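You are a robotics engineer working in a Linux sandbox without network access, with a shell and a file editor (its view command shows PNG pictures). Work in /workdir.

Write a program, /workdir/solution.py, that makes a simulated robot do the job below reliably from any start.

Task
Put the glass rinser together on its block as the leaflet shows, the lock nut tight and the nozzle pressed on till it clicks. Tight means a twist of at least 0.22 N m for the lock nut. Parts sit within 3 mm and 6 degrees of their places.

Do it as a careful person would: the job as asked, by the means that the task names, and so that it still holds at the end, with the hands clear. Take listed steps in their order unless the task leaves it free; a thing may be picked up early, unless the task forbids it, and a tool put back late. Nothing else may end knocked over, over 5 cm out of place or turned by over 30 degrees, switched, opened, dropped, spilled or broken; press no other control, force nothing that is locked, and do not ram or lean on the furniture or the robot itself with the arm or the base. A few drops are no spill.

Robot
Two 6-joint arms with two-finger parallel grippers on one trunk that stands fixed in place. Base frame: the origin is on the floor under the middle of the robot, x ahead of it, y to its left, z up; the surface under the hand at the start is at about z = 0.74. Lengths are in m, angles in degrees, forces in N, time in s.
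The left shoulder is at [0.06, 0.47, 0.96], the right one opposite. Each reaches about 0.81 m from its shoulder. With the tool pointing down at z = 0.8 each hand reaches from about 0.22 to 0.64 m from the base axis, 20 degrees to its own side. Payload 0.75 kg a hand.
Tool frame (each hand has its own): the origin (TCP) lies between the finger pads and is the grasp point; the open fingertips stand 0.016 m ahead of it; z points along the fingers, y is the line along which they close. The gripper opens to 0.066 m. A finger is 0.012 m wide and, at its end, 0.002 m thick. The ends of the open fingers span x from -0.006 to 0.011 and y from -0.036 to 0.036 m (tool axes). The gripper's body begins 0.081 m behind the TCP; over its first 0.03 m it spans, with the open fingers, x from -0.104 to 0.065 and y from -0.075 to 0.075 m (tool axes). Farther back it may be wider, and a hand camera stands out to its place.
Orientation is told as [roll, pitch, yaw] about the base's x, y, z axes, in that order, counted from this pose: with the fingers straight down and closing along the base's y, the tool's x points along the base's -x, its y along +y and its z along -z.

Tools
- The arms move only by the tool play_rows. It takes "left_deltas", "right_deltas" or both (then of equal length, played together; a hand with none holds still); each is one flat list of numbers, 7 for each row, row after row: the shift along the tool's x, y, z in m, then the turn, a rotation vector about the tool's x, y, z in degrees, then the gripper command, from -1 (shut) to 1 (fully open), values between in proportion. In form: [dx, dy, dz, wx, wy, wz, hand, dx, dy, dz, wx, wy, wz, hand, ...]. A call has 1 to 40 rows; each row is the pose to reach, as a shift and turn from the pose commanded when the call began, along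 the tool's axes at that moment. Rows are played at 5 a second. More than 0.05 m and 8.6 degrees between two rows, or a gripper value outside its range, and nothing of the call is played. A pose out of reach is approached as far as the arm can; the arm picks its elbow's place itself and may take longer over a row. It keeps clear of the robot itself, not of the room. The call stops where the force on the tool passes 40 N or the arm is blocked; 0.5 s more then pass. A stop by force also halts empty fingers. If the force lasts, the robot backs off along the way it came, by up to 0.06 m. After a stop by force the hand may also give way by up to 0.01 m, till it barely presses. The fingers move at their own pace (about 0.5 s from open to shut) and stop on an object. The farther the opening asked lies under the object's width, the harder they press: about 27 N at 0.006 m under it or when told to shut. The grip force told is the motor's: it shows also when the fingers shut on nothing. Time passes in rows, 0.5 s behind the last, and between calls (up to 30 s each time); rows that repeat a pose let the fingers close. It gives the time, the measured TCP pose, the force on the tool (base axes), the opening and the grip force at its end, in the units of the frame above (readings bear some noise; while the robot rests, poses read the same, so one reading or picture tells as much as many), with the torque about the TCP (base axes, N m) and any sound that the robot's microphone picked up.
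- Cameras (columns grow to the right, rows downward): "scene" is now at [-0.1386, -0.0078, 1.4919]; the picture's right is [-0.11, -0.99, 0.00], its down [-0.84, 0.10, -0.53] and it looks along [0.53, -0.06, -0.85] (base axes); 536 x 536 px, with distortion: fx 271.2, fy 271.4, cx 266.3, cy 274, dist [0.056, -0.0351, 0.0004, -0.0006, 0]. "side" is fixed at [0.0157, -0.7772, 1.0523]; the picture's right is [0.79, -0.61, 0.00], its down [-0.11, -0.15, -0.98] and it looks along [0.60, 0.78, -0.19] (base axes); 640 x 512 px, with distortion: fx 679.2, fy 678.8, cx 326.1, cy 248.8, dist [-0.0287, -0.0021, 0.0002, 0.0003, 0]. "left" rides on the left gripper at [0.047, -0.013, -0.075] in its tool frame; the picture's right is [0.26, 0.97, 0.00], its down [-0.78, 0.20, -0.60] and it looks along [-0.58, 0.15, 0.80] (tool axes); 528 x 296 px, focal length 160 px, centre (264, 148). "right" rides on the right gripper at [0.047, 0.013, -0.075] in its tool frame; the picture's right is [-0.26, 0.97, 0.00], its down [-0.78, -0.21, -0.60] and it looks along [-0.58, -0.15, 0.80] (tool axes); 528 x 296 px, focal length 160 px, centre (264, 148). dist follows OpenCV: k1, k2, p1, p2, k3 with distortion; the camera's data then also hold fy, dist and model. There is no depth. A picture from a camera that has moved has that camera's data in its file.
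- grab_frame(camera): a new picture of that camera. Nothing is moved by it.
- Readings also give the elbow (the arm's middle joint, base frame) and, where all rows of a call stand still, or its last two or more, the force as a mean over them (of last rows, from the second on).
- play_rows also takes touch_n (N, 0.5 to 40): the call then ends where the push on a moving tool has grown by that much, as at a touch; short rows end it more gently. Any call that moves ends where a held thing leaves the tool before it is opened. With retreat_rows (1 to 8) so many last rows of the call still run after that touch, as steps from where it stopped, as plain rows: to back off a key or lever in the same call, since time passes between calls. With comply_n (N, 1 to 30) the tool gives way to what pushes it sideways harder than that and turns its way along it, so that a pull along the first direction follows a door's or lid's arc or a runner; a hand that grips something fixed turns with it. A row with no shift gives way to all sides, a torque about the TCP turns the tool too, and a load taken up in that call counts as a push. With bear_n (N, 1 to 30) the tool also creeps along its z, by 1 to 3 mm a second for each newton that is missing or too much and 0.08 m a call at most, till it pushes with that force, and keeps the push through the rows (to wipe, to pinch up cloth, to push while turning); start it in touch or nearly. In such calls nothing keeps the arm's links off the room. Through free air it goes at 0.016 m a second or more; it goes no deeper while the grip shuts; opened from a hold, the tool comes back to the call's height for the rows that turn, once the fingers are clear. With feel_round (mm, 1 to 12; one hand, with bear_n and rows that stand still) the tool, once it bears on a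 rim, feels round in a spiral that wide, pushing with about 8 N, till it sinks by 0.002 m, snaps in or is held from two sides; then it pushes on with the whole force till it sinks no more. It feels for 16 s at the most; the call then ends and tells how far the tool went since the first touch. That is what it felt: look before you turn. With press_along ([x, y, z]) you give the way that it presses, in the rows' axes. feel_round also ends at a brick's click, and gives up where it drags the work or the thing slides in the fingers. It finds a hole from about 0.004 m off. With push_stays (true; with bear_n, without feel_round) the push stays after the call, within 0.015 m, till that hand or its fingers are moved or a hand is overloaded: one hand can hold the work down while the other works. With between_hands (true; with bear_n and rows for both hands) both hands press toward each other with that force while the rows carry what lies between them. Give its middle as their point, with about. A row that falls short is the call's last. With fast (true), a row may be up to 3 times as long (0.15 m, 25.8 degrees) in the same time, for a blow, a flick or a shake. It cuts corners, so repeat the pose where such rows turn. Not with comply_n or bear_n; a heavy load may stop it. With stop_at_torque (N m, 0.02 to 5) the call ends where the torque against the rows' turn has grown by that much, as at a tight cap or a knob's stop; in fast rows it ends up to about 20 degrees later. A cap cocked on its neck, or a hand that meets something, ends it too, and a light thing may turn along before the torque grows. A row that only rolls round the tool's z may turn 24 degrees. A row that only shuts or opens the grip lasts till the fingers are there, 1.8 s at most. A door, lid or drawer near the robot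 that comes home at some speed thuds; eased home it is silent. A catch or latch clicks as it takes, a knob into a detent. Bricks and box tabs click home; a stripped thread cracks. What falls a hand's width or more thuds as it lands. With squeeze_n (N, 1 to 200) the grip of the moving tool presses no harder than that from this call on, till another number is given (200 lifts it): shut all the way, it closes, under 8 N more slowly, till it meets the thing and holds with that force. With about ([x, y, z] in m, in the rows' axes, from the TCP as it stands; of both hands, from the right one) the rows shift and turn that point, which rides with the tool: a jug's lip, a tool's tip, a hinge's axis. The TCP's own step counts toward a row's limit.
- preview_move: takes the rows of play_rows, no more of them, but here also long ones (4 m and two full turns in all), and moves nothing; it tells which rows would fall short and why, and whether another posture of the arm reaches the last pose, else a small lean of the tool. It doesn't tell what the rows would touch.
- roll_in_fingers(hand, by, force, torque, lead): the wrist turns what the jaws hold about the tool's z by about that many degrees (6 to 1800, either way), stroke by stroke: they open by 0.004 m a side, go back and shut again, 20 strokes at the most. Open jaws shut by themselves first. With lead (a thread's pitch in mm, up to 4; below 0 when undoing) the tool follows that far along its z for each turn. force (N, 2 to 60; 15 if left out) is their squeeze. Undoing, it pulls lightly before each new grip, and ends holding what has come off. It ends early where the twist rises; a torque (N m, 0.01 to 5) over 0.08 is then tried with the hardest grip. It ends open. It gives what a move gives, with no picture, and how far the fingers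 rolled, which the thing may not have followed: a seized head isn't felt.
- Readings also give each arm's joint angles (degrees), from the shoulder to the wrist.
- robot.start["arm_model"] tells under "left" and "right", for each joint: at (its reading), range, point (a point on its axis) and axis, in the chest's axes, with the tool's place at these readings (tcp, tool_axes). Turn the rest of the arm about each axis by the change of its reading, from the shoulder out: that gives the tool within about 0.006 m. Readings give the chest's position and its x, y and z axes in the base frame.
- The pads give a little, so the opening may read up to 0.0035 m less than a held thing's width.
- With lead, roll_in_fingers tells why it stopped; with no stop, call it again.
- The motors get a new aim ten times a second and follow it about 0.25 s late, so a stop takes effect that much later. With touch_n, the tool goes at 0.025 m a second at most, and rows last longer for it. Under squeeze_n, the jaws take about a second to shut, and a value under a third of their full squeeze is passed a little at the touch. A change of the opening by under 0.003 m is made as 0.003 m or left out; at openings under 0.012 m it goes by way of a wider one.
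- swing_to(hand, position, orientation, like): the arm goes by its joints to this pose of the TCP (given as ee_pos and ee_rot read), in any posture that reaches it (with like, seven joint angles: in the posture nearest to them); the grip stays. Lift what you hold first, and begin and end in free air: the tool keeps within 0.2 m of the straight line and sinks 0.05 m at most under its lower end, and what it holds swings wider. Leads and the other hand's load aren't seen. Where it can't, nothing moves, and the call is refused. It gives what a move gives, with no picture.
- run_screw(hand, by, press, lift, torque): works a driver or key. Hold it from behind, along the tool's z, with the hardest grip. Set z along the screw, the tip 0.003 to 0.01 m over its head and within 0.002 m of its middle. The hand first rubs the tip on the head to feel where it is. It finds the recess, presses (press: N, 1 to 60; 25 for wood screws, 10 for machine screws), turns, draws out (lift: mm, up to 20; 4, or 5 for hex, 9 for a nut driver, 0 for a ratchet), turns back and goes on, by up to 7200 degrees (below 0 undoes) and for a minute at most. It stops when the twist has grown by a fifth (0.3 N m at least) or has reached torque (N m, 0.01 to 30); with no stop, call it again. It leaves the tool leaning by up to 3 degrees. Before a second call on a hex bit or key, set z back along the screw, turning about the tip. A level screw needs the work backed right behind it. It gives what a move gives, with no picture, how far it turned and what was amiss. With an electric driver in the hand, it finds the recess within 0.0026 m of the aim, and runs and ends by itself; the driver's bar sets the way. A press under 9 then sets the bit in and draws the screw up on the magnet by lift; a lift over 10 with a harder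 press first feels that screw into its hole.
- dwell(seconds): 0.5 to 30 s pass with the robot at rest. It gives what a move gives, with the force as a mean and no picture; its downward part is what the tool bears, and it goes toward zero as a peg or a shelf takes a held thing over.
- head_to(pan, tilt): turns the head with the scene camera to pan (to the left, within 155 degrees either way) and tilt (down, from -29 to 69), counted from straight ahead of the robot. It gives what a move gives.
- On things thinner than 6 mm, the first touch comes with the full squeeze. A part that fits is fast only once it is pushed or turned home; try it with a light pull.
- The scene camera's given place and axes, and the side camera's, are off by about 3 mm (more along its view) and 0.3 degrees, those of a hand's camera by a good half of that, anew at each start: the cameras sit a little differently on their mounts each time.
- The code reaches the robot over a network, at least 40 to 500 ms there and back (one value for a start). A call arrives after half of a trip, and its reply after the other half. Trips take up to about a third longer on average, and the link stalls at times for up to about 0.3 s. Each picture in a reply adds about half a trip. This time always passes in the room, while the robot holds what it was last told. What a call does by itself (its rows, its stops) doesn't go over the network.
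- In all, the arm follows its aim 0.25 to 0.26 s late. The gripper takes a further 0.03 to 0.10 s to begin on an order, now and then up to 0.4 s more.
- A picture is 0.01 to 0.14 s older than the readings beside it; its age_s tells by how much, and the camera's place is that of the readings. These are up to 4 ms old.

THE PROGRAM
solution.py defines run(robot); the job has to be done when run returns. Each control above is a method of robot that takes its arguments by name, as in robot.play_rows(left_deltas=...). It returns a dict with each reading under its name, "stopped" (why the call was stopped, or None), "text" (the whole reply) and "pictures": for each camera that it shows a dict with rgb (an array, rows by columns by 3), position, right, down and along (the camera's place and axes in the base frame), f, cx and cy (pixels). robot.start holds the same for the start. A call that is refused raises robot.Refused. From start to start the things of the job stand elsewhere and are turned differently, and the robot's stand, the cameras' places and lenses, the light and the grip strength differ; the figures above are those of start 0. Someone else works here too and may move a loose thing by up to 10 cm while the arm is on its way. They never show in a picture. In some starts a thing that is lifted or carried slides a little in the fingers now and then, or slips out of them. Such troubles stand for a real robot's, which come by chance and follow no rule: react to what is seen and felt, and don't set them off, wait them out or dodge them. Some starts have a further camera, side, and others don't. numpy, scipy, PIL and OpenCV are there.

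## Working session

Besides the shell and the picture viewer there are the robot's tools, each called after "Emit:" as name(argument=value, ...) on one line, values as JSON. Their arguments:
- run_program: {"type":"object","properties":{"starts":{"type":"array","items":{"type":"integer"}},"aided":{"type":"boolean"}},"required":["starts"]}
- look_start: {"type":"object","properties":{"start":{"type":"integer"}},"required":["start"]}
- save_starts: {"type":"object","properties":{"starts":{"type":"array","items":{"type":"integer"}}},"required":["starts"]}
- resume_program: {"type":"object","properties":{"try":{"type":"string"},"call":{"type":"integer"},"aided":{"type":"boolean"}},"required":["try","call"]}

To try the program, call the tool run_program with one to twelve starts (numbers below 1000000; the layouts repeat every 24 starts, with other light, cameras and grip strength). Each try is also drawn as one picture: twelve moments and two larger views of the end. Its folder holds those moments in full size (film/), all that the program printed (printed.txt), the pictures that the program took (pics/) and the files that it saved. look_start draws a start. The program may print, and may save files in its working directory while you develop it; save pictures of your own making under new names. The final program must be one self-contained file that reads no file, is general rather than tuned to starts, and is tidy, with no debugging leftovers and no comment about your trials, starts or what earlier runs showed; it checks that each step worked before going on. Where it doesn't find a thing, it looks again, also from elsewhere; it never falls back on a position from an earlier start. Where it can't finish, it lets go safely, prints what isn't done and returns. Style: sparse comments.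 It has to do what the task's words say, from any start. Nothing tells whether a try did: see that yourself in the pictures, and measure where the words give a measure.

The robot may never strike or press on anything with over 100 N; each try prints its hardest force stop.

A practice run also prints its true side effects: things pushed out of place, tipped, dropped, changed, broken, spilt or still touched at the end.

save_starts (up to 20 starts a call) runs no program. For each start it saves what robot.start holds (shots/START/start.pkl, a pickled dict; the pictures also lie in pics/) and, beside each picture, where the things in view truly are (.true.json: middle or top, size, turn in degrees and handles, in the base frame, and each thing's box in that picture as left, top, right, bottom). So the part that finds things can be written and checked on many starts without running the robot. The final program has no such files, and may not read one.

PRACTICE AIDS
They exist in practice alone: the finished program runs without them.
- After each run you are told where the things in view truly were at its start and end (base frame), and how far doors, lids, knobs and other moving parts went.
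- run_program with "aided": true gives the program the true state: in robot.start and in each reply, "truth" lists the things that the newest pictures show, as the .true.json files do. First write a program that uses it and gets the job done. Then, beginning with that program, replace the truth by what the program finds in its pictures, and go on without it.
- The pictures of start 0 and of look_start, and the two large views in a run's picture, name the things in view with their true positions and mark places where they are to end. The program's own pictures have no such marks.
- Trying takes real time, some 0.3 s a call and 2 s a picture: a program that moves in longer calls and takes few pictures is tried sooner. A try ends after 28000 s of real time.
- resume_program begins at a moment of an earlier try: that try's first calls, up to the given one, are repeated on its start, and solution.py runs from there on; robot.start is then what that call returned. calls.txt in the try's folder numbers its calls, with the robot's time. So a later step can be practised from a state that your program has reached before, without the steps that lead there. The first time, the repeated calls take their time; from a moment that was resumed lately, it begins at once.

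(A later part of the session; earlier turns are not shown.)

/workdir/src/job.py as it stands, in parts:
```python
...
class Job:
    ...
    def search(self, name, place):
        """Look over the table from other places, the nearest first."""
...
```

```bash
cd /workdir/dev; cat > cock.py <<'E'
import glob,re,sys
rows=[]
for f in sorted(glob.glob('/workdir/runs/0%s_start*/dev.txt'%sys.argv[1])):
    L=open(f).read().split('\n')
    for i,l in enumerate(L):
        if l.startswith('  SEATED? boot'):
            h=[x for x in L[max(i-4,0):i] if x.startswith('  in hand')]
            if not h: continue
            P=r'at \[(.*?)\] err \[(.*?)\] tilt (\d+)/(\d+)'
            a=re.search(P,h[-1]); b=re.search(P,l); p=[re.search(P,x) for x in L[i:i+8] if x.startswith('  stack plunger')]
            rows.append((int(a.group(1).split()[2]),'%s rel z %s zerr %5.1f tilt %s/%s | seated z %s tilt %s/%s high %5.1f e %s | plunger %s'%(f[14:26],a.group(1).split()[2],float(a.group(2).split()[2]),a.group(3),a.group(4),b.group(1).split()[2],b.group(3),b.group(4),float(l.split()[7]),l.split()[3][:4],'%s/%s'%p[0].group(3,4) if p else '')))
for r in sorted(rows): print(r[1])
E
python3 cock.py '5[0124]'
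```

```text
051_start124 rel z 828 zerr   1.0 tilt 4/4 | seated z 827 tilt 3/0 high   1.5 e 0.76 | plunger 3/2
054_start145 rel z 828 zerr   1.2 tilt 3/4 | seated z 827 tilt 1/0 high   0.1 e 0.76 | plunger 0/1
052_start126 rel z 829 zerr   0.1 tilt 3/4 | seated z 827 tilt 2/0 high   0.5 e 0.80 | plunger 6/4
050_start102 rel z 830 zerr   0.0 tilt 4/4 | seated z 827 tilt 1/0 high  -0.2 e 0.77 | plunger 1/1
050_start104 rel z 830 zerr  -0.1 tilt 3/4 | seated z 827 tilt 3/4 high  -0.9 e 0.76 | plunger 4/3
050_start106 rel z 830 zerr   0.6 tilt 3/4 | seated z 827 tilt 2/2 high   0.9 e 0.74 | plunger 4/4
050_start107 rel z 830 zerr   1.4 tilt 5/5 | seated z 827 tilt 2/5 high   0.4 e 0.72 | plunger 4/1
050_start108 rel z 830 zerr  -0.2 tilt 4/4 | seated z 827 tilt 3/4 high  -0.3 e 0.73 | plunger 2/2
051_start112 rel z 830 zerr   0.8 tilt 3/4 | seated z 827 tilt 1/0 high   0.1 e 0.79 | plunger 4/4
051_start125 rel z 830 zerr   0.1 tilt 3/3 | seated z 827 tilt 3/3 high   1.3 e 0.80 | plunger 3/3
052_start127 rel z 830 zerr   0.2 tilt 2/3 | seated z 827 tilt 4/0 high  -0.5 e 0.73 | plunger 4/4
054_start136 rel z 830 zerr   0.0 tilt 2/3 | seated z 827 tilt 1/0 high   0.4 e 0.83 | plunger 4/4
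054_start146 rel z 830 zerr   0.2 tilt 4/4 | seated z 827 tilt 1/0 high  -0.3 e 0.73 | plunger 2/3
054_start149 rel z 830 zerr  -0.4 tilt 4/4 | seated z 827 tilt 1/0 high   0.2 e 0.84 | plunger 1/2
050_start118 rel z 831 zerr  -0.4 tilt 2/3 | seated z 827 tilt 3/0 high   0.0 e 0.75 | plunger 3/4
051_start111 rel z 831 zerr   0.7 tilt 2/3 | seated z 827 tilt 1/0 high   1.1 e 0.81 | plunger 5/4
051_start114 rel z 831 zerr   0.6 tilt 1/1 | seated z 827 tilt 1/0 high   0.5 e 0.66 | plunger 4/4
051_start120 rel z 831 zerr  -0.0 tilt 4/3 | seated z 827 tilt 3/0 high  -0.2 e 0.76 | plunger 4/4
051_start121 rel z 831 zerr  -0.0 tilt 3/3 | seated z 827 tilt 2/0 high   1.0 e 0.81 | plunger 1/4
051_start122 rel z 831 zerr   0.1 tilt 3/4 | seated z 827 tilt 1/3 high   0.5 e 0.74 | plunger 2/3
052_start128 rel z 831 zerr  -0.8 tilt 5/4 | seated z 827 tilt 3/0 high  -0.0 e 0.72 | plunger 5/5
052_start134 rel z 831 zerr   0.3 tilt 3/3 | seated z 827 tilt 2/0 high   1.4 e 0.76 | plunger 3/4
052_start142 rel z 831 zerr  -0.2 tilt 3/4 | seated z 827 tilt 5/3 high  -1.1 e 0.77 | plunger 4/2
052_start143 rel z 831 zerr  -0.8 tilt 4/4 | seated z 827 tilt 5/7 high  -0.5 e 0.78 | plunger 1/1
054_start137 rel z 831 zerr  -0.5 tilt 3/4 | seated z 827 tilt 4/5 high   0.2 e 0.86 | plunger 2/1
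050_start103 rel z 832 zerr   0.5 tilt 3/4 | seated z 827 tilt 3/4 high   0.2 e 0.84 | plunger 3/2
050_start105 rel z 832 zerr   0.1 tilt 2/4 | seated z 827 tilt 5/5 high  -0.5 e 0.73 | plunger 2/2
050_start110 rel z 832 zerr  -0.6 tilt 2/4 | seated z 826 tilt 3/7 high  -0.9 e 0.69 | plunger 0/2
050_start116 rel z 832 zerr   0.5 tilt 1/2 | seated z 827 tilt 4/5 high   0.4 e 0.82 | plunger 2/1
051_start113 rel z 832 zerr  -0.4 tilt 3/5 | seated z 827 tilt 1/0 high  -0.6 e 0.87 | plunger 3/4
051_start115 rel z 832 zerr   0.5 tilt 2/2 | seated z 827 tilt 2/4 high   0.7 e 0.82 | plunger 2/2
052_start130 rel z 832 zerr   0.1 tilt 3/3 | seated z 827 tilt 1/0 high   0.7 e 0.85 | plunger 3/5
052_start132 rel z 832 zerr  -1.3 tilt 4/5 | seated z 827 tilt 2/0 high  -0.8 e 0.70 | plunger 4/4
052_start140 rel z 832 zerr   0.6 tilt 2/3 | seated z 827 tilt 1/0 high   0.7 e 0.82 | plunger 3/3
054_start133 rel z 832 zerr   0.2 tilt 2/3 | seated z 827 tilt 1/0 high  -0.4 e 0.79 | plunger 4/4
054_start139 rel z 832 zerr   0.3 tilt 3/3 | seated z 827 tilt 1/0 high   0.6 e 0.80 | plunger 4/4
054_start147 rel z 832 zerr   0.5 tilt 2/3 | seated z 827 tilt 3/4 high   0.2 e 0.76 | plunger 1/1
054_start148 rel z 832 zerr   1.1 tilt 2/3 | seated z 827 tilt 2/0 high   1.5 e 0.86 | plunger 3/4
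051_start109 rel z 833 zerr   0.3 tilt 2/3 | seated z 827 tilt 1/2 high   0.0 e 0.82 | plunger 4/5
051_start123 rel z 833 zerr  -1.7 tilt 3/3 | seated z 826 tilt 0/6 high  -0.5 e 0.71 | plunger 1/1
052_start129 rel z 833 zerr  -1.4 tilt 8/4 | seated z 826 tilt 6/8 high  -0.3 e 0.81 | plunger 2/2
052_start131 rel z 833 zerr  -1.3 tilt 2/3 | seated z 826 tilt 3/6 high  -0.9 e 0.78 | plunger 2/1
052_start141 rel z 833 zerr  -0.8 tilt 0/1 | seated z 827 tilt 1/0 high  -0.3 e 0.78 | plunger 4/4
054_start138 rel z 833 zerr  -1.0 tilt 1/1 | seated z 826 tilt 4/6 high  -0.2 e 0.77 | plunger 1/1
054_start144 rel z 834 zerr  -0.6 tilt 3/5 | seated z 827 tilt 2/0 high  -0.9 e 0.78 | plunger 4/4
```

```bash
cd /workdir; ls; wc -l src/*.py; ls runs | tail -15
```

```text
bak
dev
pics
runs
shots
solution.py
src
start0
   146 src/arm.py
    33 src/devlog.py
    48 src/devtail.py
    27 src/exp1.py
    15 src/exp10.py
    20 src/exp11.py
     7 src/exp12.py
    11 src/exp13.py
    21 src/exp14.py
    17 src/exp15.py
    15 src/exp16.py
    18 src/exp17.py
    23 src/exp18.py
    16 src/exp19.py
    28 src/exp2.py
    15 src/exp20.py
    18 src/exp21.py
    18 src/exp22.py
    16 src/exp23.py
     9 src/exp24.py
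    19 src/exp25.py
    28 src/exp3.py
    18 src/exp4.py
    14 src/exp5.py
   113 src/exp6.py
    25 src/exp7.py
   118 src/exp8.py
    36 src/exp9.py
   116 src/grasp.py
   701 src/job.py
   108 src/kin.py
   256 src/search.py
    59 src/shapes.py
    26 src/simplearm.py
   350 src/vis.py
  2508 total
056_start150
056_start151
056_start152
056_start153
056_start154
056_start155
056_start156
056_start157
056_start158
056_start159
056_start160
056_start161
057_start155
058_start159
059_start154
```

```bash
cd /workdir; cat src/job.py | head -420
```

```text
# ---------------------------------------------------------------- the job
# Where a hand looks from its tray's middle (forward, outward), from how far, with what turn and lean.
TRAY_LOOKS = [(-0.14, 0.13, 0.2, 0, 0), (-0.04, 0.15, 0.18, -35, 0), (-0.04, 0.04, 0.22, -10, 15),
              (0, 0, 0.17, 20, 0), (-0.1, -0.02, 0.17, 45, 0)]
# Close looks at a part: turn, lean, and how far aside from the arm's own bearing the hand leans.
CLOSE_LOOKS = [(0, 25, -40), (0, 25, 40), (0, 0, 0)]
# Where a part is tried while it catches, in mm.
NUDGES = [(0, 0), (0, 1.8), (1.8, 0), (-1.8, 0), (0, -1.8)]
NUT_SEAT, PITCH, TIGHT, FLAT = 67 * MM, 2 * MM, 0.22, 36 * DEG


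class Stuck(Exception):
    """The job cannot go on."""


class Job:
    def __init__(self, robot):
        self.robot, self.bench = robot, Bench()
        self.arms = {hand: Arm(robot, hand) for hand in SIDE}
        self.arm, self.held, self.stack_views = self.arms['left'], None, []
        self.hold, self.home, self.block_lost = None, None, False
        self.bore, self.nut_twist, self.tries = 0.0, 0.0, 0

    # ------------------------------------------------------------ moving and looking
    def look(self, camera=None):
        camera = camera or self.arm.hand
        picture = self.robot.grab_frame(camera=camera)['pictures'][camera]
        return View(camera, picture, {hand: (arm.linkage, arm.q, arm.width) for hand, arm in self.arms.items()})

    def lifted(self, T, height):
        """The pose raised till the hand and its load are over that height, and drawn back into reach."""
        points = gripper(self.arm.opening) + ([apply(self.held.pose, self.held.shape.skin)] if self.held else [])
        T = shifted(T, UP * max(height - apply(T, np.vstack(points))[:, 2].min(), 0))
        while stretch(self.arm.hand, T) > REACH + 6 * MM:
            T = shifted(T, 2 * MM * unit(shoulder(self.arm.hand) - T[:3, 3] + HAND * T[:3, 2]) * [1, 1, 0])
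        return T

    def rise(self):
        T = self.arm.target
        self.arm.move(self.lifted(T, self.bench.ceiling(T[:3, 3], T[:3, 3]) + 0.012), speed=0.06)

    def travel(self, goal):
        arm = self.arm
        height = self.bench.ceiling(arm.target[:3, 3], goal[:3, 3]) + 0.02
        up, over = self.lifted(arm.target, height), self.lifted(goal, height)
        first, last = arm.linkage.readings(up), arm.linkage.readings(over)
        t = np.linspace(0, 1, int(max(np.linalg.norm((over - up)[:3, 3]) / 0.027, abs(last - first).max() / 5 / DEG)) + 3)
        way = [frame(arm.linkage.tool(first + s * (last - first))[:3, :3], (up + s * (over - up))[:3, 3])
               for s in (3 * t ** 2 - 2 * t ** 3)[1:]]
        arm.follow(eased(arm.target, up, 0.15) + [self.lifted(T, height) for T in way] + eased(over, goal, 0.1))

    def look_at(self, p, distance, turn=0, lean=0, aside=0):
        hand = self.arm.hand
        T = facing(hand, p, distance, turn * DEG * SIDE[hand], lean * DEG, bearing(hand, p) + aside * DEG)
        self.travel(self.lifted(T, self.bench.ceiling(p, T[:3, 3]) + 0.02))
        return self.look()

    def rest_pose(self, hand):
        return tool_pose([0.33, 0.47 * SIDE[hand], 0.93], 0)

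    def park(self):
        self.travel(self.rest_pose(self.arm.hand))

    def use(self, hand):
        if hand != self.arm.hand:
            self.park()
            self.arm, self.stack_views = self.arms[hand], []

    def nearer_hand(self, p):
        return 'left' if p[1] > 0 else 'right'

    def survey(self):
        bench, views = self.bench, []
        for hand, arm in self.arms.items():
            arm.swing(self.rest_pose(hand))
        self.robot.head_to(pan=(0, 12, -12)[self.tries % 3], tilt=52 - 2 * self.tries)
        if not bench.lay_out(self.look('scene')):
            raise Mishap('the trays and the block were not found')
        for hand in ('right', 'left'):
            self.use(hand)
            tray = bench[hand + ' tray'].pose[:3, 3]
            views += [self.look_at(tray + [x, y * SIDE[hand], 0], far, turn + 7 * self.tries, lean)
                      for x, y, far, turn, lean in TRAY_LOOKS]
            views += [self.look_at(bench['block'].middle, 0.15, -25, 10), self.look_at(STATION, 0.13, 50)]
            bench.hue(views[-1], 'teal')
        quality = bench.calibrate(views)
        say('calibrated', np.array(quality) * 100, *[np.degrees(a.linkage.offsets.value) for a in self.arms.values()])  # dev
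        if min(quality) < 0.6:
            for arm in self.arms.values():
                arm.linkage = Linkage(arm.hand, arm.linkage.told_mount)
            raise Mishap('the hand cameras do not agree with the arms')
        for name in COLOURS:
            if name in PARTS:
                hand = PARTS[name].hand
                side = SIDE[hand] * (BENCH[:, 1] - bench['block'].middle[1]) > -0.07
                bench.find(name, [view for view in views if view.name == hand], side, 0.4)
                report(bench, name)  # dev
        marks = [t for t in bench if t.name not in ('leaflet', 'spring', 'nozzle', 'plunger', 'star')]
        for mark in marks:
            mark.put(mark.pose, [4 * MM, 4 * MM, 0, 0, 0, 2 * DEG])
        unknowns = [u for arm in self.arms.values() for u in (arm.linkage.offsets, arm.linkage.foot_error)]
        adjust(list(product(views, marks)), unknowns + [mark.motion for mark in marks], (2, 1.5, 1.2), bench)
        self.home = bench['block'].pose[:3, 3]

    def recheck(self, views, but):
        """Keep up with loose parts that have been moved."""
        bench = self.bench
        for name in COLOURS:
            if name != but and name not in bench.stack and name in bench.things:
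                shown = [view for view in views if Sighting(view, bench[name], bench).share > 0.7]
                place = bench[name].middle
                if shown and near(place, 0.15, bench[but].middle) and bench.fit(bench[name], shown) < least_edges(name):
                    bench.find(name, views, near(place, 0.13), 0.5)
                    say('  moved?', name); report(bench, name)  # dev

    def inspect(self, name):
        """Look at a part from close by, where it was last seen."""
        place = self.bench[name].middle
        far = 0.08 + 1.3 * SHAPES[name].radius
        views = [self.look_at(place, far, turn + 10 * self.tries, lean, aside) for turn, lean, aside in CLOSE_LOOKS]
        found = self.bench.find(name, views, near(place, 0.025), min(0.42, least_edges(name) + 0.1))
        report(self.bench, name)  # dev
        if found:
            self.recheck(views, name)
        elif not self.bench.find(name, views, near(place, 0.15), 0.42):
            self.search(name, place)
        return found

    def search(self, name, place):
        """Look over the table from other places, the nearest first."""
        spots = [np.array([x, y, TABLE]) for x in (0.3, 0.42, 0.54) for y in np.arange(-0.5, 0.51, 0.2)]
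        for spot in sorted(spots, key=lambda p: np.linalg.norm(p - place + [0.04, 0, 0])):
            self.use(self.nearer_hand(spot))
            views = [self.look_at(spot, 0.17, turn + 10 * self.tries) for turn in (-30, 30)]
            found = self.bench.find(name, views, near(spot, 0.22), 0.5)
            say('  search', spot * 1e3); report(self.bench, name)  # dev
            if found:
                return
        raise Stuck(f'the {name} is nowhere to be seen')

    def hand_for(self, name, usual):
        if name not in self.bench.things or near(shoulder(usual), 0.62, self.bench[name].middle):
            return usual
        return self.nearer_hand(self.bench[name].middle)

    def approach(self, name, hand):
        """Find a loose thing with the hand that is to take it."""
        for _ in range(5):
            if name not in self.bench.things:
                self.search(name, self.bench[hand + ' tray'].middle)
            self.use(self.hand_for(name, hand))
            if self.inspect(name):
                return
        raise Mishap(f'the {name} was not found')

    # ------------------------------------------------------------ the block
    def fetch_block(self):
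        """Spread the fingers in the block's pocket, and draw it to where both hands reach straight down on it."""
        for _ in range(4):
            self.approach('block', self.nearer_hand(self.home))
            arm, start = self.arm, self.bench['block'].pose[:3, 3]
            if near(STATION, 0.014, start):
                return
            corner = np.array([STATION[0], start[1], TABLE])
            way = np.vstack([np.linspace(start, corner, 20), np.linspace(corner, STATION, 10)])
            loose = [t for t in self.bench if t.name in PARTS and near(t.middle, t.shape.radius + 0.067, way).any()]
            if loose:
                self.pick(loose[0].name)
                self.set_aside()
                continue
            inside = facing(arm.hand, start + UP * 0.038, 8 * MM) @ frame(p=[-3 * MM, 0, 0])
            self.travel(shifted(inside, UP * 0.025))
            edges = self.bench.fit(self.bench['block'], [self.look()], 3 * MM, 0)
            say('  over block', edges, off(self.bench['block']))  # dev
            if edges < least_edges('block'):
                continue
            arm.grip(0.008)
            arm.move(inside, speed=0.04)
            arm.grip(0.022, squeeze_n=200)
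            # The more the fingers lean, the more they tend to ride up out of the pocket.
            down = -UP * (2 + 14 * np.sin(slant(inside)))
            say('  spread', slant(inside) / DEG, arm.width / MM, arm.reply[arm.hand + '_finger_force'], arm.miss(TIP) / MM)  # dev
            arm.move(shifted(inside, corner - start), shifted(inside, STATION - start), speed=0.08, pushes=down)
            say('  drawn', arm.width / MM, arm.reply[arm.hand + '_finger_force'], arm.miss(TIP) / MM)  # dev
            arm.move(shifted(arm.target, -arm.miss(TIP) * [1, 1, 0]), speed=0.04, pushes=down)
            arm.move(arm.pose, speed=0.04)
            arm.grip(0)
            self.rise()
            arm.opening = OPEN
            self.bench['block'].put(shifted(self.bench['block'].pose, STATION - start))
        raise Mishap('the block does not come along')

    def shove(self, end):
        """Push the block by its side, between the open fingers, and see where it has got to."""
        start = self.axis
        way = unit(end - start)
        poses = [facing(self.arm.hand, p + UP * 0.016, TIP[2], lean=23 * DEG, yaw=np.arctan2(way[1], way[0]))
                 for p in (start - 0.068 * way, start - 0.055 * way, end - 0.038 * way, end - 0.09 * way)]
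        self.travel(poses[0])
        self.arm.move(*poses[1:], speed=0.04)
        self.shift_stack(end - start)
        self.view_stack()
        self.follow_stack()
        say('  shoved', end * 1e3, off(self.bench['dish']), tr('block'))  # dev

    def return_block(self):
        corner = np.array([self.axis[0], self.home[1], TABLE])
        if near(STATION, 0.03, self.axis) and not near(corner, 0.012, self.axis):
            self.use('right' if corner[1] > self.axis[1] else 'left')
            self.shove(corner)
        if not near(self.home, 0.03, self.axis):
            self.use(self.nearer_hand(self.home))
            self.shove(self.home)
        if not near(self.home, 0.04, self.axis):
            raise Mishap('the block is not back in its place')

    # ------------------------------------------------------------ carrying
    def pick(self, name):
        part, bench = PARTS[name], self.bench
        if not (self.over_stack(name, 0.02) and bench[name].pose[2, 3] > TABLE + 0.02):
            self.approach(name, part.hand)
        arm, thing = self.arm, bench[name]
        if name == 'spring' and not upright(thing.pose) and thing.pose[:2, 2] @ (thing.middle - shoulder(arm.hand))[:2] > 0:
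            thing.put(thing.pose @ frame(rot_y(np.pi), UP * thing.shape.height))
        hold, arm.opening = best_hold(arm, thing, bench, (1.5 - 0.5 * (self.tries % 4)) * MM)
        self.travel(shifted(thing.pose @ hold, UP * 0.025))
        edges = bench.fit(thing, [self.look()], 2 * MM, rise=0)
        say('  over', name, edges, off(thing))  # dev
        if edges < least_edges(name):
            raise Mishap(f'the {name} has been moved')
        goal = thing.pose @ hold
        arm.settle(goal, TIP, MM, UP * 0.008, tries=6)
        if name == 'boot' and upright(thing.pose):
            self.feel_flats(thing, 0.3)
            goal, hold = arm.target, inverse(thing.pose) @ arm.target
        bench.fit(thing, [self.look()], 2 * MM, rise=0)
        say('  at', name, off(thing))  # dev
        arm.grip(0, squeeze_n=part.squeeze)
        say('  grip', arm.width / MM, arm.reply[arm.hand + '_finger_force'])  # dev
        if not 0.75 * part.width - 1.5 < arm.width / MM < part.width + 2.5:
            raise Mishap(f'the {name} is not in the fingers')
        missed = apply(inverse(arm.pose), apply(thing.pose @ hold, PAD)) - PAD
        thing.put(shifted(inverse(hold), missed * [1, 0, 1]))
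        thing.hand, self.held, arm.snapped = arm.hand, thing, False
        arm.move(shifted(goal, UP * 0.025), speed=0.05)
        self.hold = thing.pose
        self.check_hold(1.5 * MM)
        self.hold = thing.pose

    @property
    def holding(self):
        return self.held and self.arm.opening == 0 and self.arm.width / MM > 0.6 * PARTS[self.held.name].width - 1

    @property
    def well_held(self):
        return fit_to_mount(self.arm, self.held.name, inverse(self.held.pose), 6)

    def fit_hold(self, view, aside, slide, pivot):
        """Fit the held part to the view, allowing it to have moved by about this much between the pads."""
        thing, down, dish = self.held, -self.arm.pose[2], self.held.name == 'dish'
        turns = {'ball': (0, 0, 0), 'dish': (4, 3, 0), 'star': (1, 2 * pivot, 2)}.get(thing.name, (1, pivot, 0))
        aside += 2.5 * MM * dish
        pads = frame(rot_y(np.arctan2(down[0], down[2])), PAD)
        thing.put(self.hold, [aside, (1.2 if dish else 0.4) * MM, slide, *np.radians(turns)], pads)
        moves = grid((2 * aside, 0.6 * MM), 0, (2 * slide, MM),
                     (8 * DEG * dish, 0.7 * DEG), (2 * turns[1] * DEG, 2 * DEG), 0)
        thing.motion.value = moves[sweep(thing, [view], moves, self.bench).argmax()]
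        adjust([(view, thing)], [thing.motion], (3, 2, 1.5, 1.2), self.bench)
        edges = agreement(thing, [view], self.bench)
        say('  in hand', thing.motion.value * np.r_[[1e3] * 3, [57.3] * 3], edges, off(thing, view))  # dev
        return edges, thing.pose

    def check_hold(self, aside=0.5 * MM):
        """See how the part lies in the fingers."""
        view = self.look()
        if not self.holding:
            raise Mishap(f'the {self.held.name} has slipped out')
        edges, pose = self.fit_hold(view, aside, MM, 1.5 if COLOURS[self.held.name] == 'steel' else 3)
        # The spring's coils show edges that would suit any pose.
        if edges < {'spring': 0, 'nozzle': 0.42}.get(self.held.name, 0.5):
            better, moved = self.fit_hold(view, MM, 5 * MM, 13)
            if better > edges + 0.17:
                self.hold = pose = moved
        self.held.put(pose)

    def let_go(self):
        arm, thing = self.arm, self.held
        if thing:
            thing.hand, self.held = None, None
            thing.put(arm.pose @ thing.pose)
        if arm.opening == 0:
            arm.grip(np.clip(arm.width + 0.01, 0.014, OPEN))
        self.rise()
        arm.opening = OPEN

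    def set_aside(self):
        """Put the part down on the free table: upright if the hold allows it, else with its top toward the arm."""
        arm, thing = self.arm, self.held
        others = self.bench.obstacles(thing)
        spot = max((np.array([0.34, y * SIDE[arm.hand], TABLE]) for y in (0.17, 0.21, 0.25, 0.29, 0.33)),
                   key=lambda p: min(np.linalg.norm((others - p)[:, :2], axis=1).min(), 0.06))
        tilt = 0 if slant(inverse(thing.pose)) < 40 * DEG or thing.name not in LYING else LYING[thing.name] * DEG
        poses = [frame(rot_z(bearing(arm.hand, spot)) @ rot_y(-tilt) @ rot_z(yaw), spot) @ inverse(thing.pose)
                 for yaw in np.arange(0, 360, 5) * DEG]
        T = min(poses, key=lambda T: strain(arm, T) + slant(T) / DEG)
        lowest = apply(T, np.vstack(gripper(arm.width) + [apply(thing.pose, thing.shape.skin)]))[:, 2].min()
        T = shifted(T, UP * (TABLE + MM - lowest))
        self.travel(shifted(T, UP * 0.01))
        arm.move(T, speed=0.03)
        self.let_go()

    # ------------------------------------------------------------ the stack
    @property
    def axis(self):
        """Where the stack stands on the table."""
        name = [name for name in ('block', 'body', 'dish') if name in self.bench.stack][-1]
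        return np.r_[self.bench[name].pose[:2, 3], TABLE]

    def over_stack(self, name, within):
        return name in self.bench.things and near(self.axis, within, self.bench[name].middle)

    def view_stack(self):
        """Look down on the stack from two places."""
        height = max(self.bench.ceiling(self.axis, self.axis), TABLE + 0.07) + 0.02
        T = self.lifted(facing(self.arm.hand, self.axis, 0), height)
        self.stack_views = []
        for ahead in (0.038, 0):
            self.travel(self.lifted(T @ frame(p=[-ahead, 0, 0]), 0))
            self.stack_views.append(self.look())

    def shift_stack(self, by):
        for name in self.bench.stack:
            self.bench[name].put(shifted(self.bench[name].pose, by))

    def shown(self, thing):
        return max(Sighting(view, thing, self.bench).share for view in self.stack_views)

    def follow_block(self):
        """Move the whole stack to where its widest part is seen."""
        widest = self.bench['dish' if 'dish' in self.bench.stack else 'block']
        if self.shown(widest) > 0.3:
            pose = widest.pose
            for span in (28 * MM, 4 * MM):
                edges = self.bench.fit(widest, self.stack_views, span, 0)
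            place = widest.pose[:3, 3]
            widest.put(pose)
            say('  widest', edges, (place - pose[:3, 3]) / MM)  # dev
            out_of_reach = self.bench.stack == ['block'] and not near(STATION, 0.02, place)
            self.block_lost = out_of_reach or edges < least_edges(widest.name)
            if self.block_lost:
                raise Mishap('the block has been moved')
            self.shift_stack(place - pose[:3, 3])

    def follow_stack(self):
        """Bring the places of the mounted parts up to date."""
        bench = self.bench
        self.follow_block()
        for thing in [bench[name] for name in bench.stack if name not in ('ball', 'spring')]:
            if self.shown(thing) > 0.15:
                pose = thing.pose
                if thing.name == 'star':
                    bench.turn(thing, self.stack_views, 72)
                edges = bench.fit(thing, self.stack_views, 3 * MM, 0, 3 * DEG * (thing.name in ('plunger', 'star')))
                thing.put(thing.pose if edges > 0.35 else pose)
                say('  stack', thing.name, edges, off(thing))  # dev
        if bench.stack == ['block']:
            bench.turn(bench['block'], self.stack_views)
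        if 'star' in bench.stack:
            # The star hides the plunger, but shows how it leans.
            pivot = self.axis + UP * 0.068
            lean = unit(bench['star'].middle - pivot)
            bench['plunger'].put(frame(rot(np.cross(UP, lean)), pivot - 8 * MM * lean))

    def bore_redness(self):
        mouth = apply(self.bench['body'].pose, grid((3 * MM, MM), (3 * MM, MM), 0) + UP * 0.049)
        red, green, _ = np.mean([np.log(sample(view.rgb, view.project(mouth)) / self.bench.whites[view.name] + 6)
                                 for view in self.stack_views], (0, 1))
        say('  bore', float(red - green), 'before', float(self.bore))  # dev
        return red - green

    def fit_on_stack(self, thing):
        """Fit a part from its seat upward, also askew. Gives how well its edges agree where they do so best."""
        part, seat, fits = PARTS[thing.name], thing.pose, []
        askew = (22 if thing.name in ('seal', 'washer') else 4) * DEG
        for tilt in [np.zeros(3)] + [rot_z(k * np.pi / 3)[:, 0] * askew for k in range(6)]:
            for rise in (0, *np.arange(4, part.entry - part.seat + 3, 3)):
                thing.put(shifted(seat, UP * rise * MM) @ frame(rot(tilt)))
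                span, leeway = (6 if rise else 2.5) * MM, 3 * DEG + askew / 4 * any(tilt)
                edges = self.bench.fit(thing, self.stack_views, span, 1.5 * MM, leeway)
                fits.append((edges - 0.08 * (rise > 0), thing.pose))
            edges, pose = max(fits, key=lambda fit: fit[0])
            if edges > 0.6:
                break
        thing.put(pose)
        say('  SEATED?', thing.name, fits[0][0], edges, 'tint', self.bench.tint(thing, self.stack_views), 'high', (pose - seat)[2, 3] / MM, off(thing))  # dev
        return edges

    def seated(self, name):
        """Whether the part is to be seen in its place. If it hangs higher up on the stack, it is noted there."""
        bench, part = self.bench, PARTS[name]
        self.view_stack()
        last_seen = bench[name]
        seat = apply(bench[part.on].pose, UP * (TABLE + part.seat * MM - bench[part.on].pose[2, 3]))
        turn = heading((last_seen if name == 'star' else bench[part.on]).pose)
        thing = bench.things[name] = Thing(name, SHAPES[name], frame(rot_z(turn), seat))
        if name in ('ball', 'spring'):
            seen = fitting = (self.bore_redness() - self.bore) * (1 if name == 'ball' else -1) > 0.12
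        else:
            edges = self.fit_on_stack(thing)
            seen, fitting = edges > 0.33 and (name == 'star' or bench.tint(thing, self.stack_views) > 0.35), edges > 0.42
        if seen and fitting and thing.pose[2, 3] < seat[2] + (5.5 if name == 'star' else 3.5) * MM:
            thing.put(frame(thing.pose[:3, :3] if name == 'star' else rot_z(turn), [*thing.middle[:2], seat[2]]))
            bench.stack.append(name)
        elif not seen:
            bench.things[name] = last_seen
            self.lose(last_seen)
        self.follow_stack()
        if bench.stack[-1] == name and name in ('body', 'ball'):
            self.bore = self.bore_redness()
```

```bash
cd /workdir; sed -n 420,710p src/job.py
```

```text
            self.bore = self.bore_redness()
        return name in bench.stack

    def lose(self, thing):
        """Expect the part on the table, under where it was last."""
        thing.put(frame(p=[*thing.middle[:2], TABLE]))

    def stir(self, at, start, end):
        """Go down in small circles, which works a part off the steps in the shank, the pocket and its own hole."""
        t = np.linspace(0, 1, 31)[1:]
        turns = 6 * np.sin(4 * np.pi * t) * (self.held.name in HEXAGONS)
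        circles = np.c_[2 * np.cos(10 * np.pi * t), 2 * np.sin(10 * np.pi * t), turns]
        circles *= np.clip(8 * np.minimum(t, 1 - t), 0, 1)[:, None]
        self.arm.follow([at(start + s * (end - 2.5 - start), *circle) for s, circle in zip(t, circles)], rest=0)

    def goes_in(self, entry):
        """Lead the held part down from the pose in which it meets the stack. If it catches, come back up."""
        arm, thing = self.arm, self.held
        hold, depths = inverse(thing.pose), PARTS[thing.name].depths
        # Once the boot is on, shaking or bumping the plunger would turn it.
        gently = 'boot' in self.bench.stack

        def at(depth, x=0, y=0, turn=0):
            return entry @ frame(rot_z(turn * DEG), np.array([x, y, -depth]) * MM) @ hold

        arm.settle(at(-4.5 if gently else -2.5), thing.pose[:3, 3], 0.65 * MM, UP * 0.006, tries=8)
        arm.move(at(depths[0]), speed=0.02)
        for start, end in zip(depths, depths[1:]):
            if not gently:
                self.stir(at, start, end)
            arm.move(at(end), speed=0.015 if gently else 0.008)
            self.check_hold()
            short = (arm.pose @ thing.pose - entry)[2, 3] / MM + end
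            say('  down', end, 'short', short, arm.miss(PAD) / MM, arm.reply[arm.hand + '_contact_force'], tr(thing.name), tr(PARTS[thing.name].on))  # dev
            allowed = (4.6 if thing.name == 'nozzle' else 2.3) + 0.2 * end + 0.4 * self.tries
            if short > allowed or gently and tipped(thing.pose, hold):
                say('CAUGHT', thing.name)  # dev
                arm.move(at(-7), speed=0.03)
                self.check_hold()
                return False
        return True

    def insert(self):
        arm, thing, bench = self.arm, self.held, self.bench
        base, entry = bench[PARTS[thing.name].on], TABLE + PARTS[thing.name].entry * MM

        def on_axis(z):
            return apply(base.pose, UP * (z - base.pose[2, 3]))

        def at(z):
            return frame(turn, on_axis(z)) @ inverse(thing.pose)

        def awkward():
            return tipped(thing.pose, hold) and (strain(arm, at(entry)) == np.inf or not self.well_held)

        # With its flats in line with the nut's, the boot would be pressed into the nut; crosswise it stays on top.
        yaws = np.arange(0, 360, 10) * DEG
        if thing.name == 'boot':
            yaws = heading(bench['nut'].pose) + np.arange(0.5, 10) * FLAT
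        if thing.name == 'body':
            yaws = heading(base.pose) + (np.arange(0, 360, 60) + (0, 8, -8, 20, -20)[self.tries % 5]) * DEG
        turn, hold = setting(arm, thing.pose, on_axis(entry), yaws)[0], inverse(thing.pose)
        top = max(entry, base.pose[2, 3] + base.shape.height)
        self.travel(self.lifted(at(top), bench.ceiling(base.middle, base.middle) + 0.012))
        self.check_hold()
        if awkward():
            raise Mishap(f'the {thing.name} has turned in the fingers')
        arm.move(at(top + 0.01), speed=0.06)
        self.check_hold()
        if top > entry + 5 * MM:
            arm.settle(at(top + 2.5 * MM), thing.pose[:3, 3], MM, UP * 0.006)
        self.trial(frame(turn, on_axis(entry)))  # dev
        for x, y in NUDGES:
            if self.goes_in(frame(turn, on_axis(entry) + rot_z(self.tries) @ [x * MM, y * MM, 0])):
                return
            if awkward():
                break
        raise Mishap(f'the {thing.name} catches on the {base.name}')

    def mount(self, name):
        if self.held:
            self.set_aside()
        if name in self.bench.stack:
            return
        if self.block_lost and name == 'body':
            self.fetch_block()
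        self.use(PARTS[name].hand)
        if name != 'nozzle' and self.tries and self.over_stack(name, 0.07) and self.seated(name):
            return
        self.use(self.hand_for(name, PARTS[name].hand))
        if self.tries or not self.stack_views:
            self.view_stack()
            self.follow_stack()
        self.pick(name)
        if not self.well_held:
            raise Mishap(f'the {name} has to be taken anew')
        self.keep(name + '_held')  # dev
        self.insert()
        if name == 'nozzle':
            return self.click()
        self.let_go()
        if not self.seated(name):
            raise Mishap(f'the {name} is not in its place')

    # ------------------------------------------------------------ nut and nozzle
    def straddle(self, p, roll, opening, within):
        """Bring the fingertips down on both sides of p, with the wrist at this roll."""
        arm = self.arm
        arm.opening = opening
        arm.roll(roll - arm.goal[5], 110 * DEG)
        arm.settle(tool_pose(p + UP * TIP[2], bearing(arm.hand, p) - roll), TIP * UP, within, UP * 0.008)

    def grip_nut(self, roll):
        arm, nut = self.arm, self.bench['nut']
        arm.grip(0.058)
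        arm.roll(roll - arm.goal[5], 110 * DEG)
        self.bench.fit(nut, [self.look()], 4 * MM, 0.3 * MM)
        say('  nut', off(nut))  # dev
        p = nut.pose[:3, 3]
        self.straddle(np.r_[p[:2], max(p[2], TABLE + NUT_SEAT) + 2.5 * MM], roll, 0.058, 0.8 * MM)
        arm.grip(0, squeeze_n=200)
        if not 0.033 < arm.width < 0.0385:
            raise Mishap('the nut is not in the fingers')

    def over_nut(self):
        p = self.bench['nut'].pose[:3, 3]
        self.travel(tool_pose(p + UP * (TIP[2] + 8 * MM), bearing(self.arm.hand, p)))

    def screw(self):
        self.use('left')
        arm, nut, idle = self.arm, self.bench['nut'], []
        self.over_nut()
        for _ in range(10):
            self.grip_nut(-150 * DEG)
            arm.roll(300 * DEG, 45 * DEG, stop_at_torque=0.15)
            stiff = arm.reply['stopped'] or arm.twist > np.median(idle or [0.2]) + 0.15
            say('  stroke', arm.q[5] / DEG, arm.twist, arm.width / MM, arm.reply['stopped'])  # dev
            idle += [] if stiff else [arm.twist]
            sunk = min(PITCH * (arm.q[5] / DEG + 150) / 360, nut.pose[2, 3] - TABLE - NUT_SEAT)
            nut.put(shifted(nut.pose, -UP * sunk))
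            if stiff:
                self.recover()
                self.over_nut()
                if self.tighten(np.median(idle or [0.1])):
                    self.let_go()
                    nut.put(shifted(nut.pose, UP * (TABLE + NUT_SEAT - nut.pose[2, 3])))
                    self.stack_views = []
                    return
        raise Mishap('the nut does not get tight')

    def tighten(self, idle):
        """Turn in small steps, bearing down so that the block does not turn along. Gives whether the nut is tight."""
        arm, twists, tight = self.arm, [0], False
        self.grip_nut(-110 * DEG)
        arm.press(5, 10, 15)
        while not tight and len(twists) < (35 if max(twists) > 0.15 else 20):
            arm.roll((1.5 if max(twists) > 0.12 else 4) * DEG, 10 * DEG)
            twists.append(arm.twist - idle)
            tight = min(twists[-3:]) > 1.4 * TIGHT or sum(twists[-8:]) / 8 > 1.25 * TIGHT
        self.look(); say('  twists', np.array(twists) * 100, 'idle', idle, tr('nut'), tr('body'), tr('block'))  # dev
        self.nut_twist = np.mean(twists[-3:])
        arm.roll(-DEG, 10 * DEG)
        arm.press(10, 0, -3)
        return tight

    def feel_flats(self, thing, give):
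        """Find the flats of a ten-sided ring that gives so many mm for each N, and turn the fingers square to them."""
        arm, opening, headings, widths = self.arm, self.arm.opening, [], []
        arm.relax()
        for step in (-2.5, 1, 1, 1, 1, 1):
            arm.roll(step * FLAT / 6, 30 * DEG)
            arm.grip(0, squeeze_n=7)
            if abs(arm.width / MM + 2 - PARTS[thing.name].width) > 5:
                raise Mishap(f'the {thing.name} is not in the fingers')
            headings.append(np.arctan2(arm.pose[1, 1], arm.pose[0, 1]))
            widths.append(arm.width / MM + give * arm.reply[arm.hand + '_finger_force'])
            arm.grip(opening)
        wave = np.mean((np.mean(widths) - widths) * np.exp(2j * np.pi * np.array(headings) / FLAT))
        flats = np.angle(wave) * FLAT / (2 * np.pi)
        self.look(); say('  flats', thing.name, np.array(widths), abs(wave), 'err', wrap(flats / DEG - TRUTH.get(thing.name, {'yaw': 0})['yaw'] + 18, 36), arm.miss(TIP) / MM)  # dev
        thing.put(frame(rot_z(flats), thing.pose[:3, 3]))
        arm.roll((headings[-1] - flats) % FLAT - FLAT, 30 * DEG)

    def feel_nut(self):
        self.use('left')
        self.over_nut()
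        self.straddle(self.bench['nut'].pose[:3, 3] + UP * 4.5 * MM, 0, 0.05, MM)
        self.feel_flats(self.bench['nut'], 0.05)
        self.let_go()

    def click(self):
        """The plunger gives way to a slow push, so push briskly."""
        arm, nozzle = self.arm, self.held
        seat, hold = self.axis + UP * PARTS['nozzle'].seat * MM, inverse(nozzle.pose)
        home = shifted(arm.target, seat - apply(arm.target, nozzle.pose[:3, 3]))
        self.keep('click')  # dev
        arm.move(shifted(home, UP * 4 * MM), speed=0.015)
        for force in (12.5, 15):
            try:
                arm.follow([home], -UP * (force + 2 * self.tries))
                say('  press', force, arm.miss(PAD) / MM, arm.reply[arm.hand + '_contact_force'], tr('nozzle'), tr('plunger'), tr('boot'))  # dev
                arm.move(shifted(home, UP * min(arm.pose[2, 3] - home[2, 3] + 2 * MM, 4 * MM)), speed=0.01)
            finally:
                if arm.snapped:
                    self.bench.stack.append('nozzle')
                    self.let_go()
            if arm.snapped:
                return
            self.check_hold()
            if tipped(nozzle.pose, hold):
                break
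        raise Mishap('the nozzle does not click')

    def check_rinser(self):
        self.view_stack()
        self.follow_stack()
        for name in ('star', 'nozzle'):
            thing = self.bench[name]
            thing.put(frame(rot_z(heading(thing.pose)), self.axis + UP * PARTS[name].seat * MM))
            edges = self.bench.fit(thing, self.stack_views, 5 * MM, MM, 4 * DEG)
            say('  check', name, edges, off(thing))  # dev
            if edges < 0.38:
                raise Mishap(f'the {name} is not in its place')

    # ------------------------------------------------------------ the whole
    def recover(self):
        """Get clear after a mishap, with the part if it is still held."""
        thing = self.held
        if self.holding:
            self.rise()
        else:
            self.let_go()
            if thing:
                self.lose(thing)
        self.arm.swing(shifted(self.arm.target, UP * 0.008))

    def attempt(self, step, *arguments):
        for self.tries in range(7):
            try:
                if self.tries:
                    self.recover()
                return step(*arguments)
            except (Mishap, self.robot.Refused) as mishap:
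                reason = str(mishap)
                say('MISHAP', reason)  # dev
        raise Stuck(reason)

    def steps(self):
        yield 'find the parts', self.survey
        yield 'bring the block within reach', self.fetch_block
        for name in PARTS:
            yield f'fit the {name}', self.mount, name
            if name == 'nut':
                yield 'tighten the nut', self.screw
                yield 'feel the flats of the nut', self.feel_nut
        yield 'put the block back', self.return_block
        yield 'check the rinser', self.check_rinser

    def leave(self):
        if self.held:
            self.set_aside()
        self.let_go()
        self.park()


def run(robot):
    job = Job(robot)
    todo = list(job.steps())
    todo = job.resume(todo)  # dev
    try:
        while todo:
            job.keep(todo[0][0])  # dev
            job.attempt(*todo[0][1:])
            todo.pop(0)
        print(f'The rinser is together: the lock nut took {job.nut_twist:.2f} N m and the nozzle clicked.')
    except Exception as reason:
        say(traceback.format_exc())  # dev
        print(f'Stopped: {reason}. Not done: ' + ', '.join(step[0] for step in todo))
    try:
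        job.attempt(job.leave)
    except Stuck as reason:
        print(f'The hand is not parked: {reason}')
```

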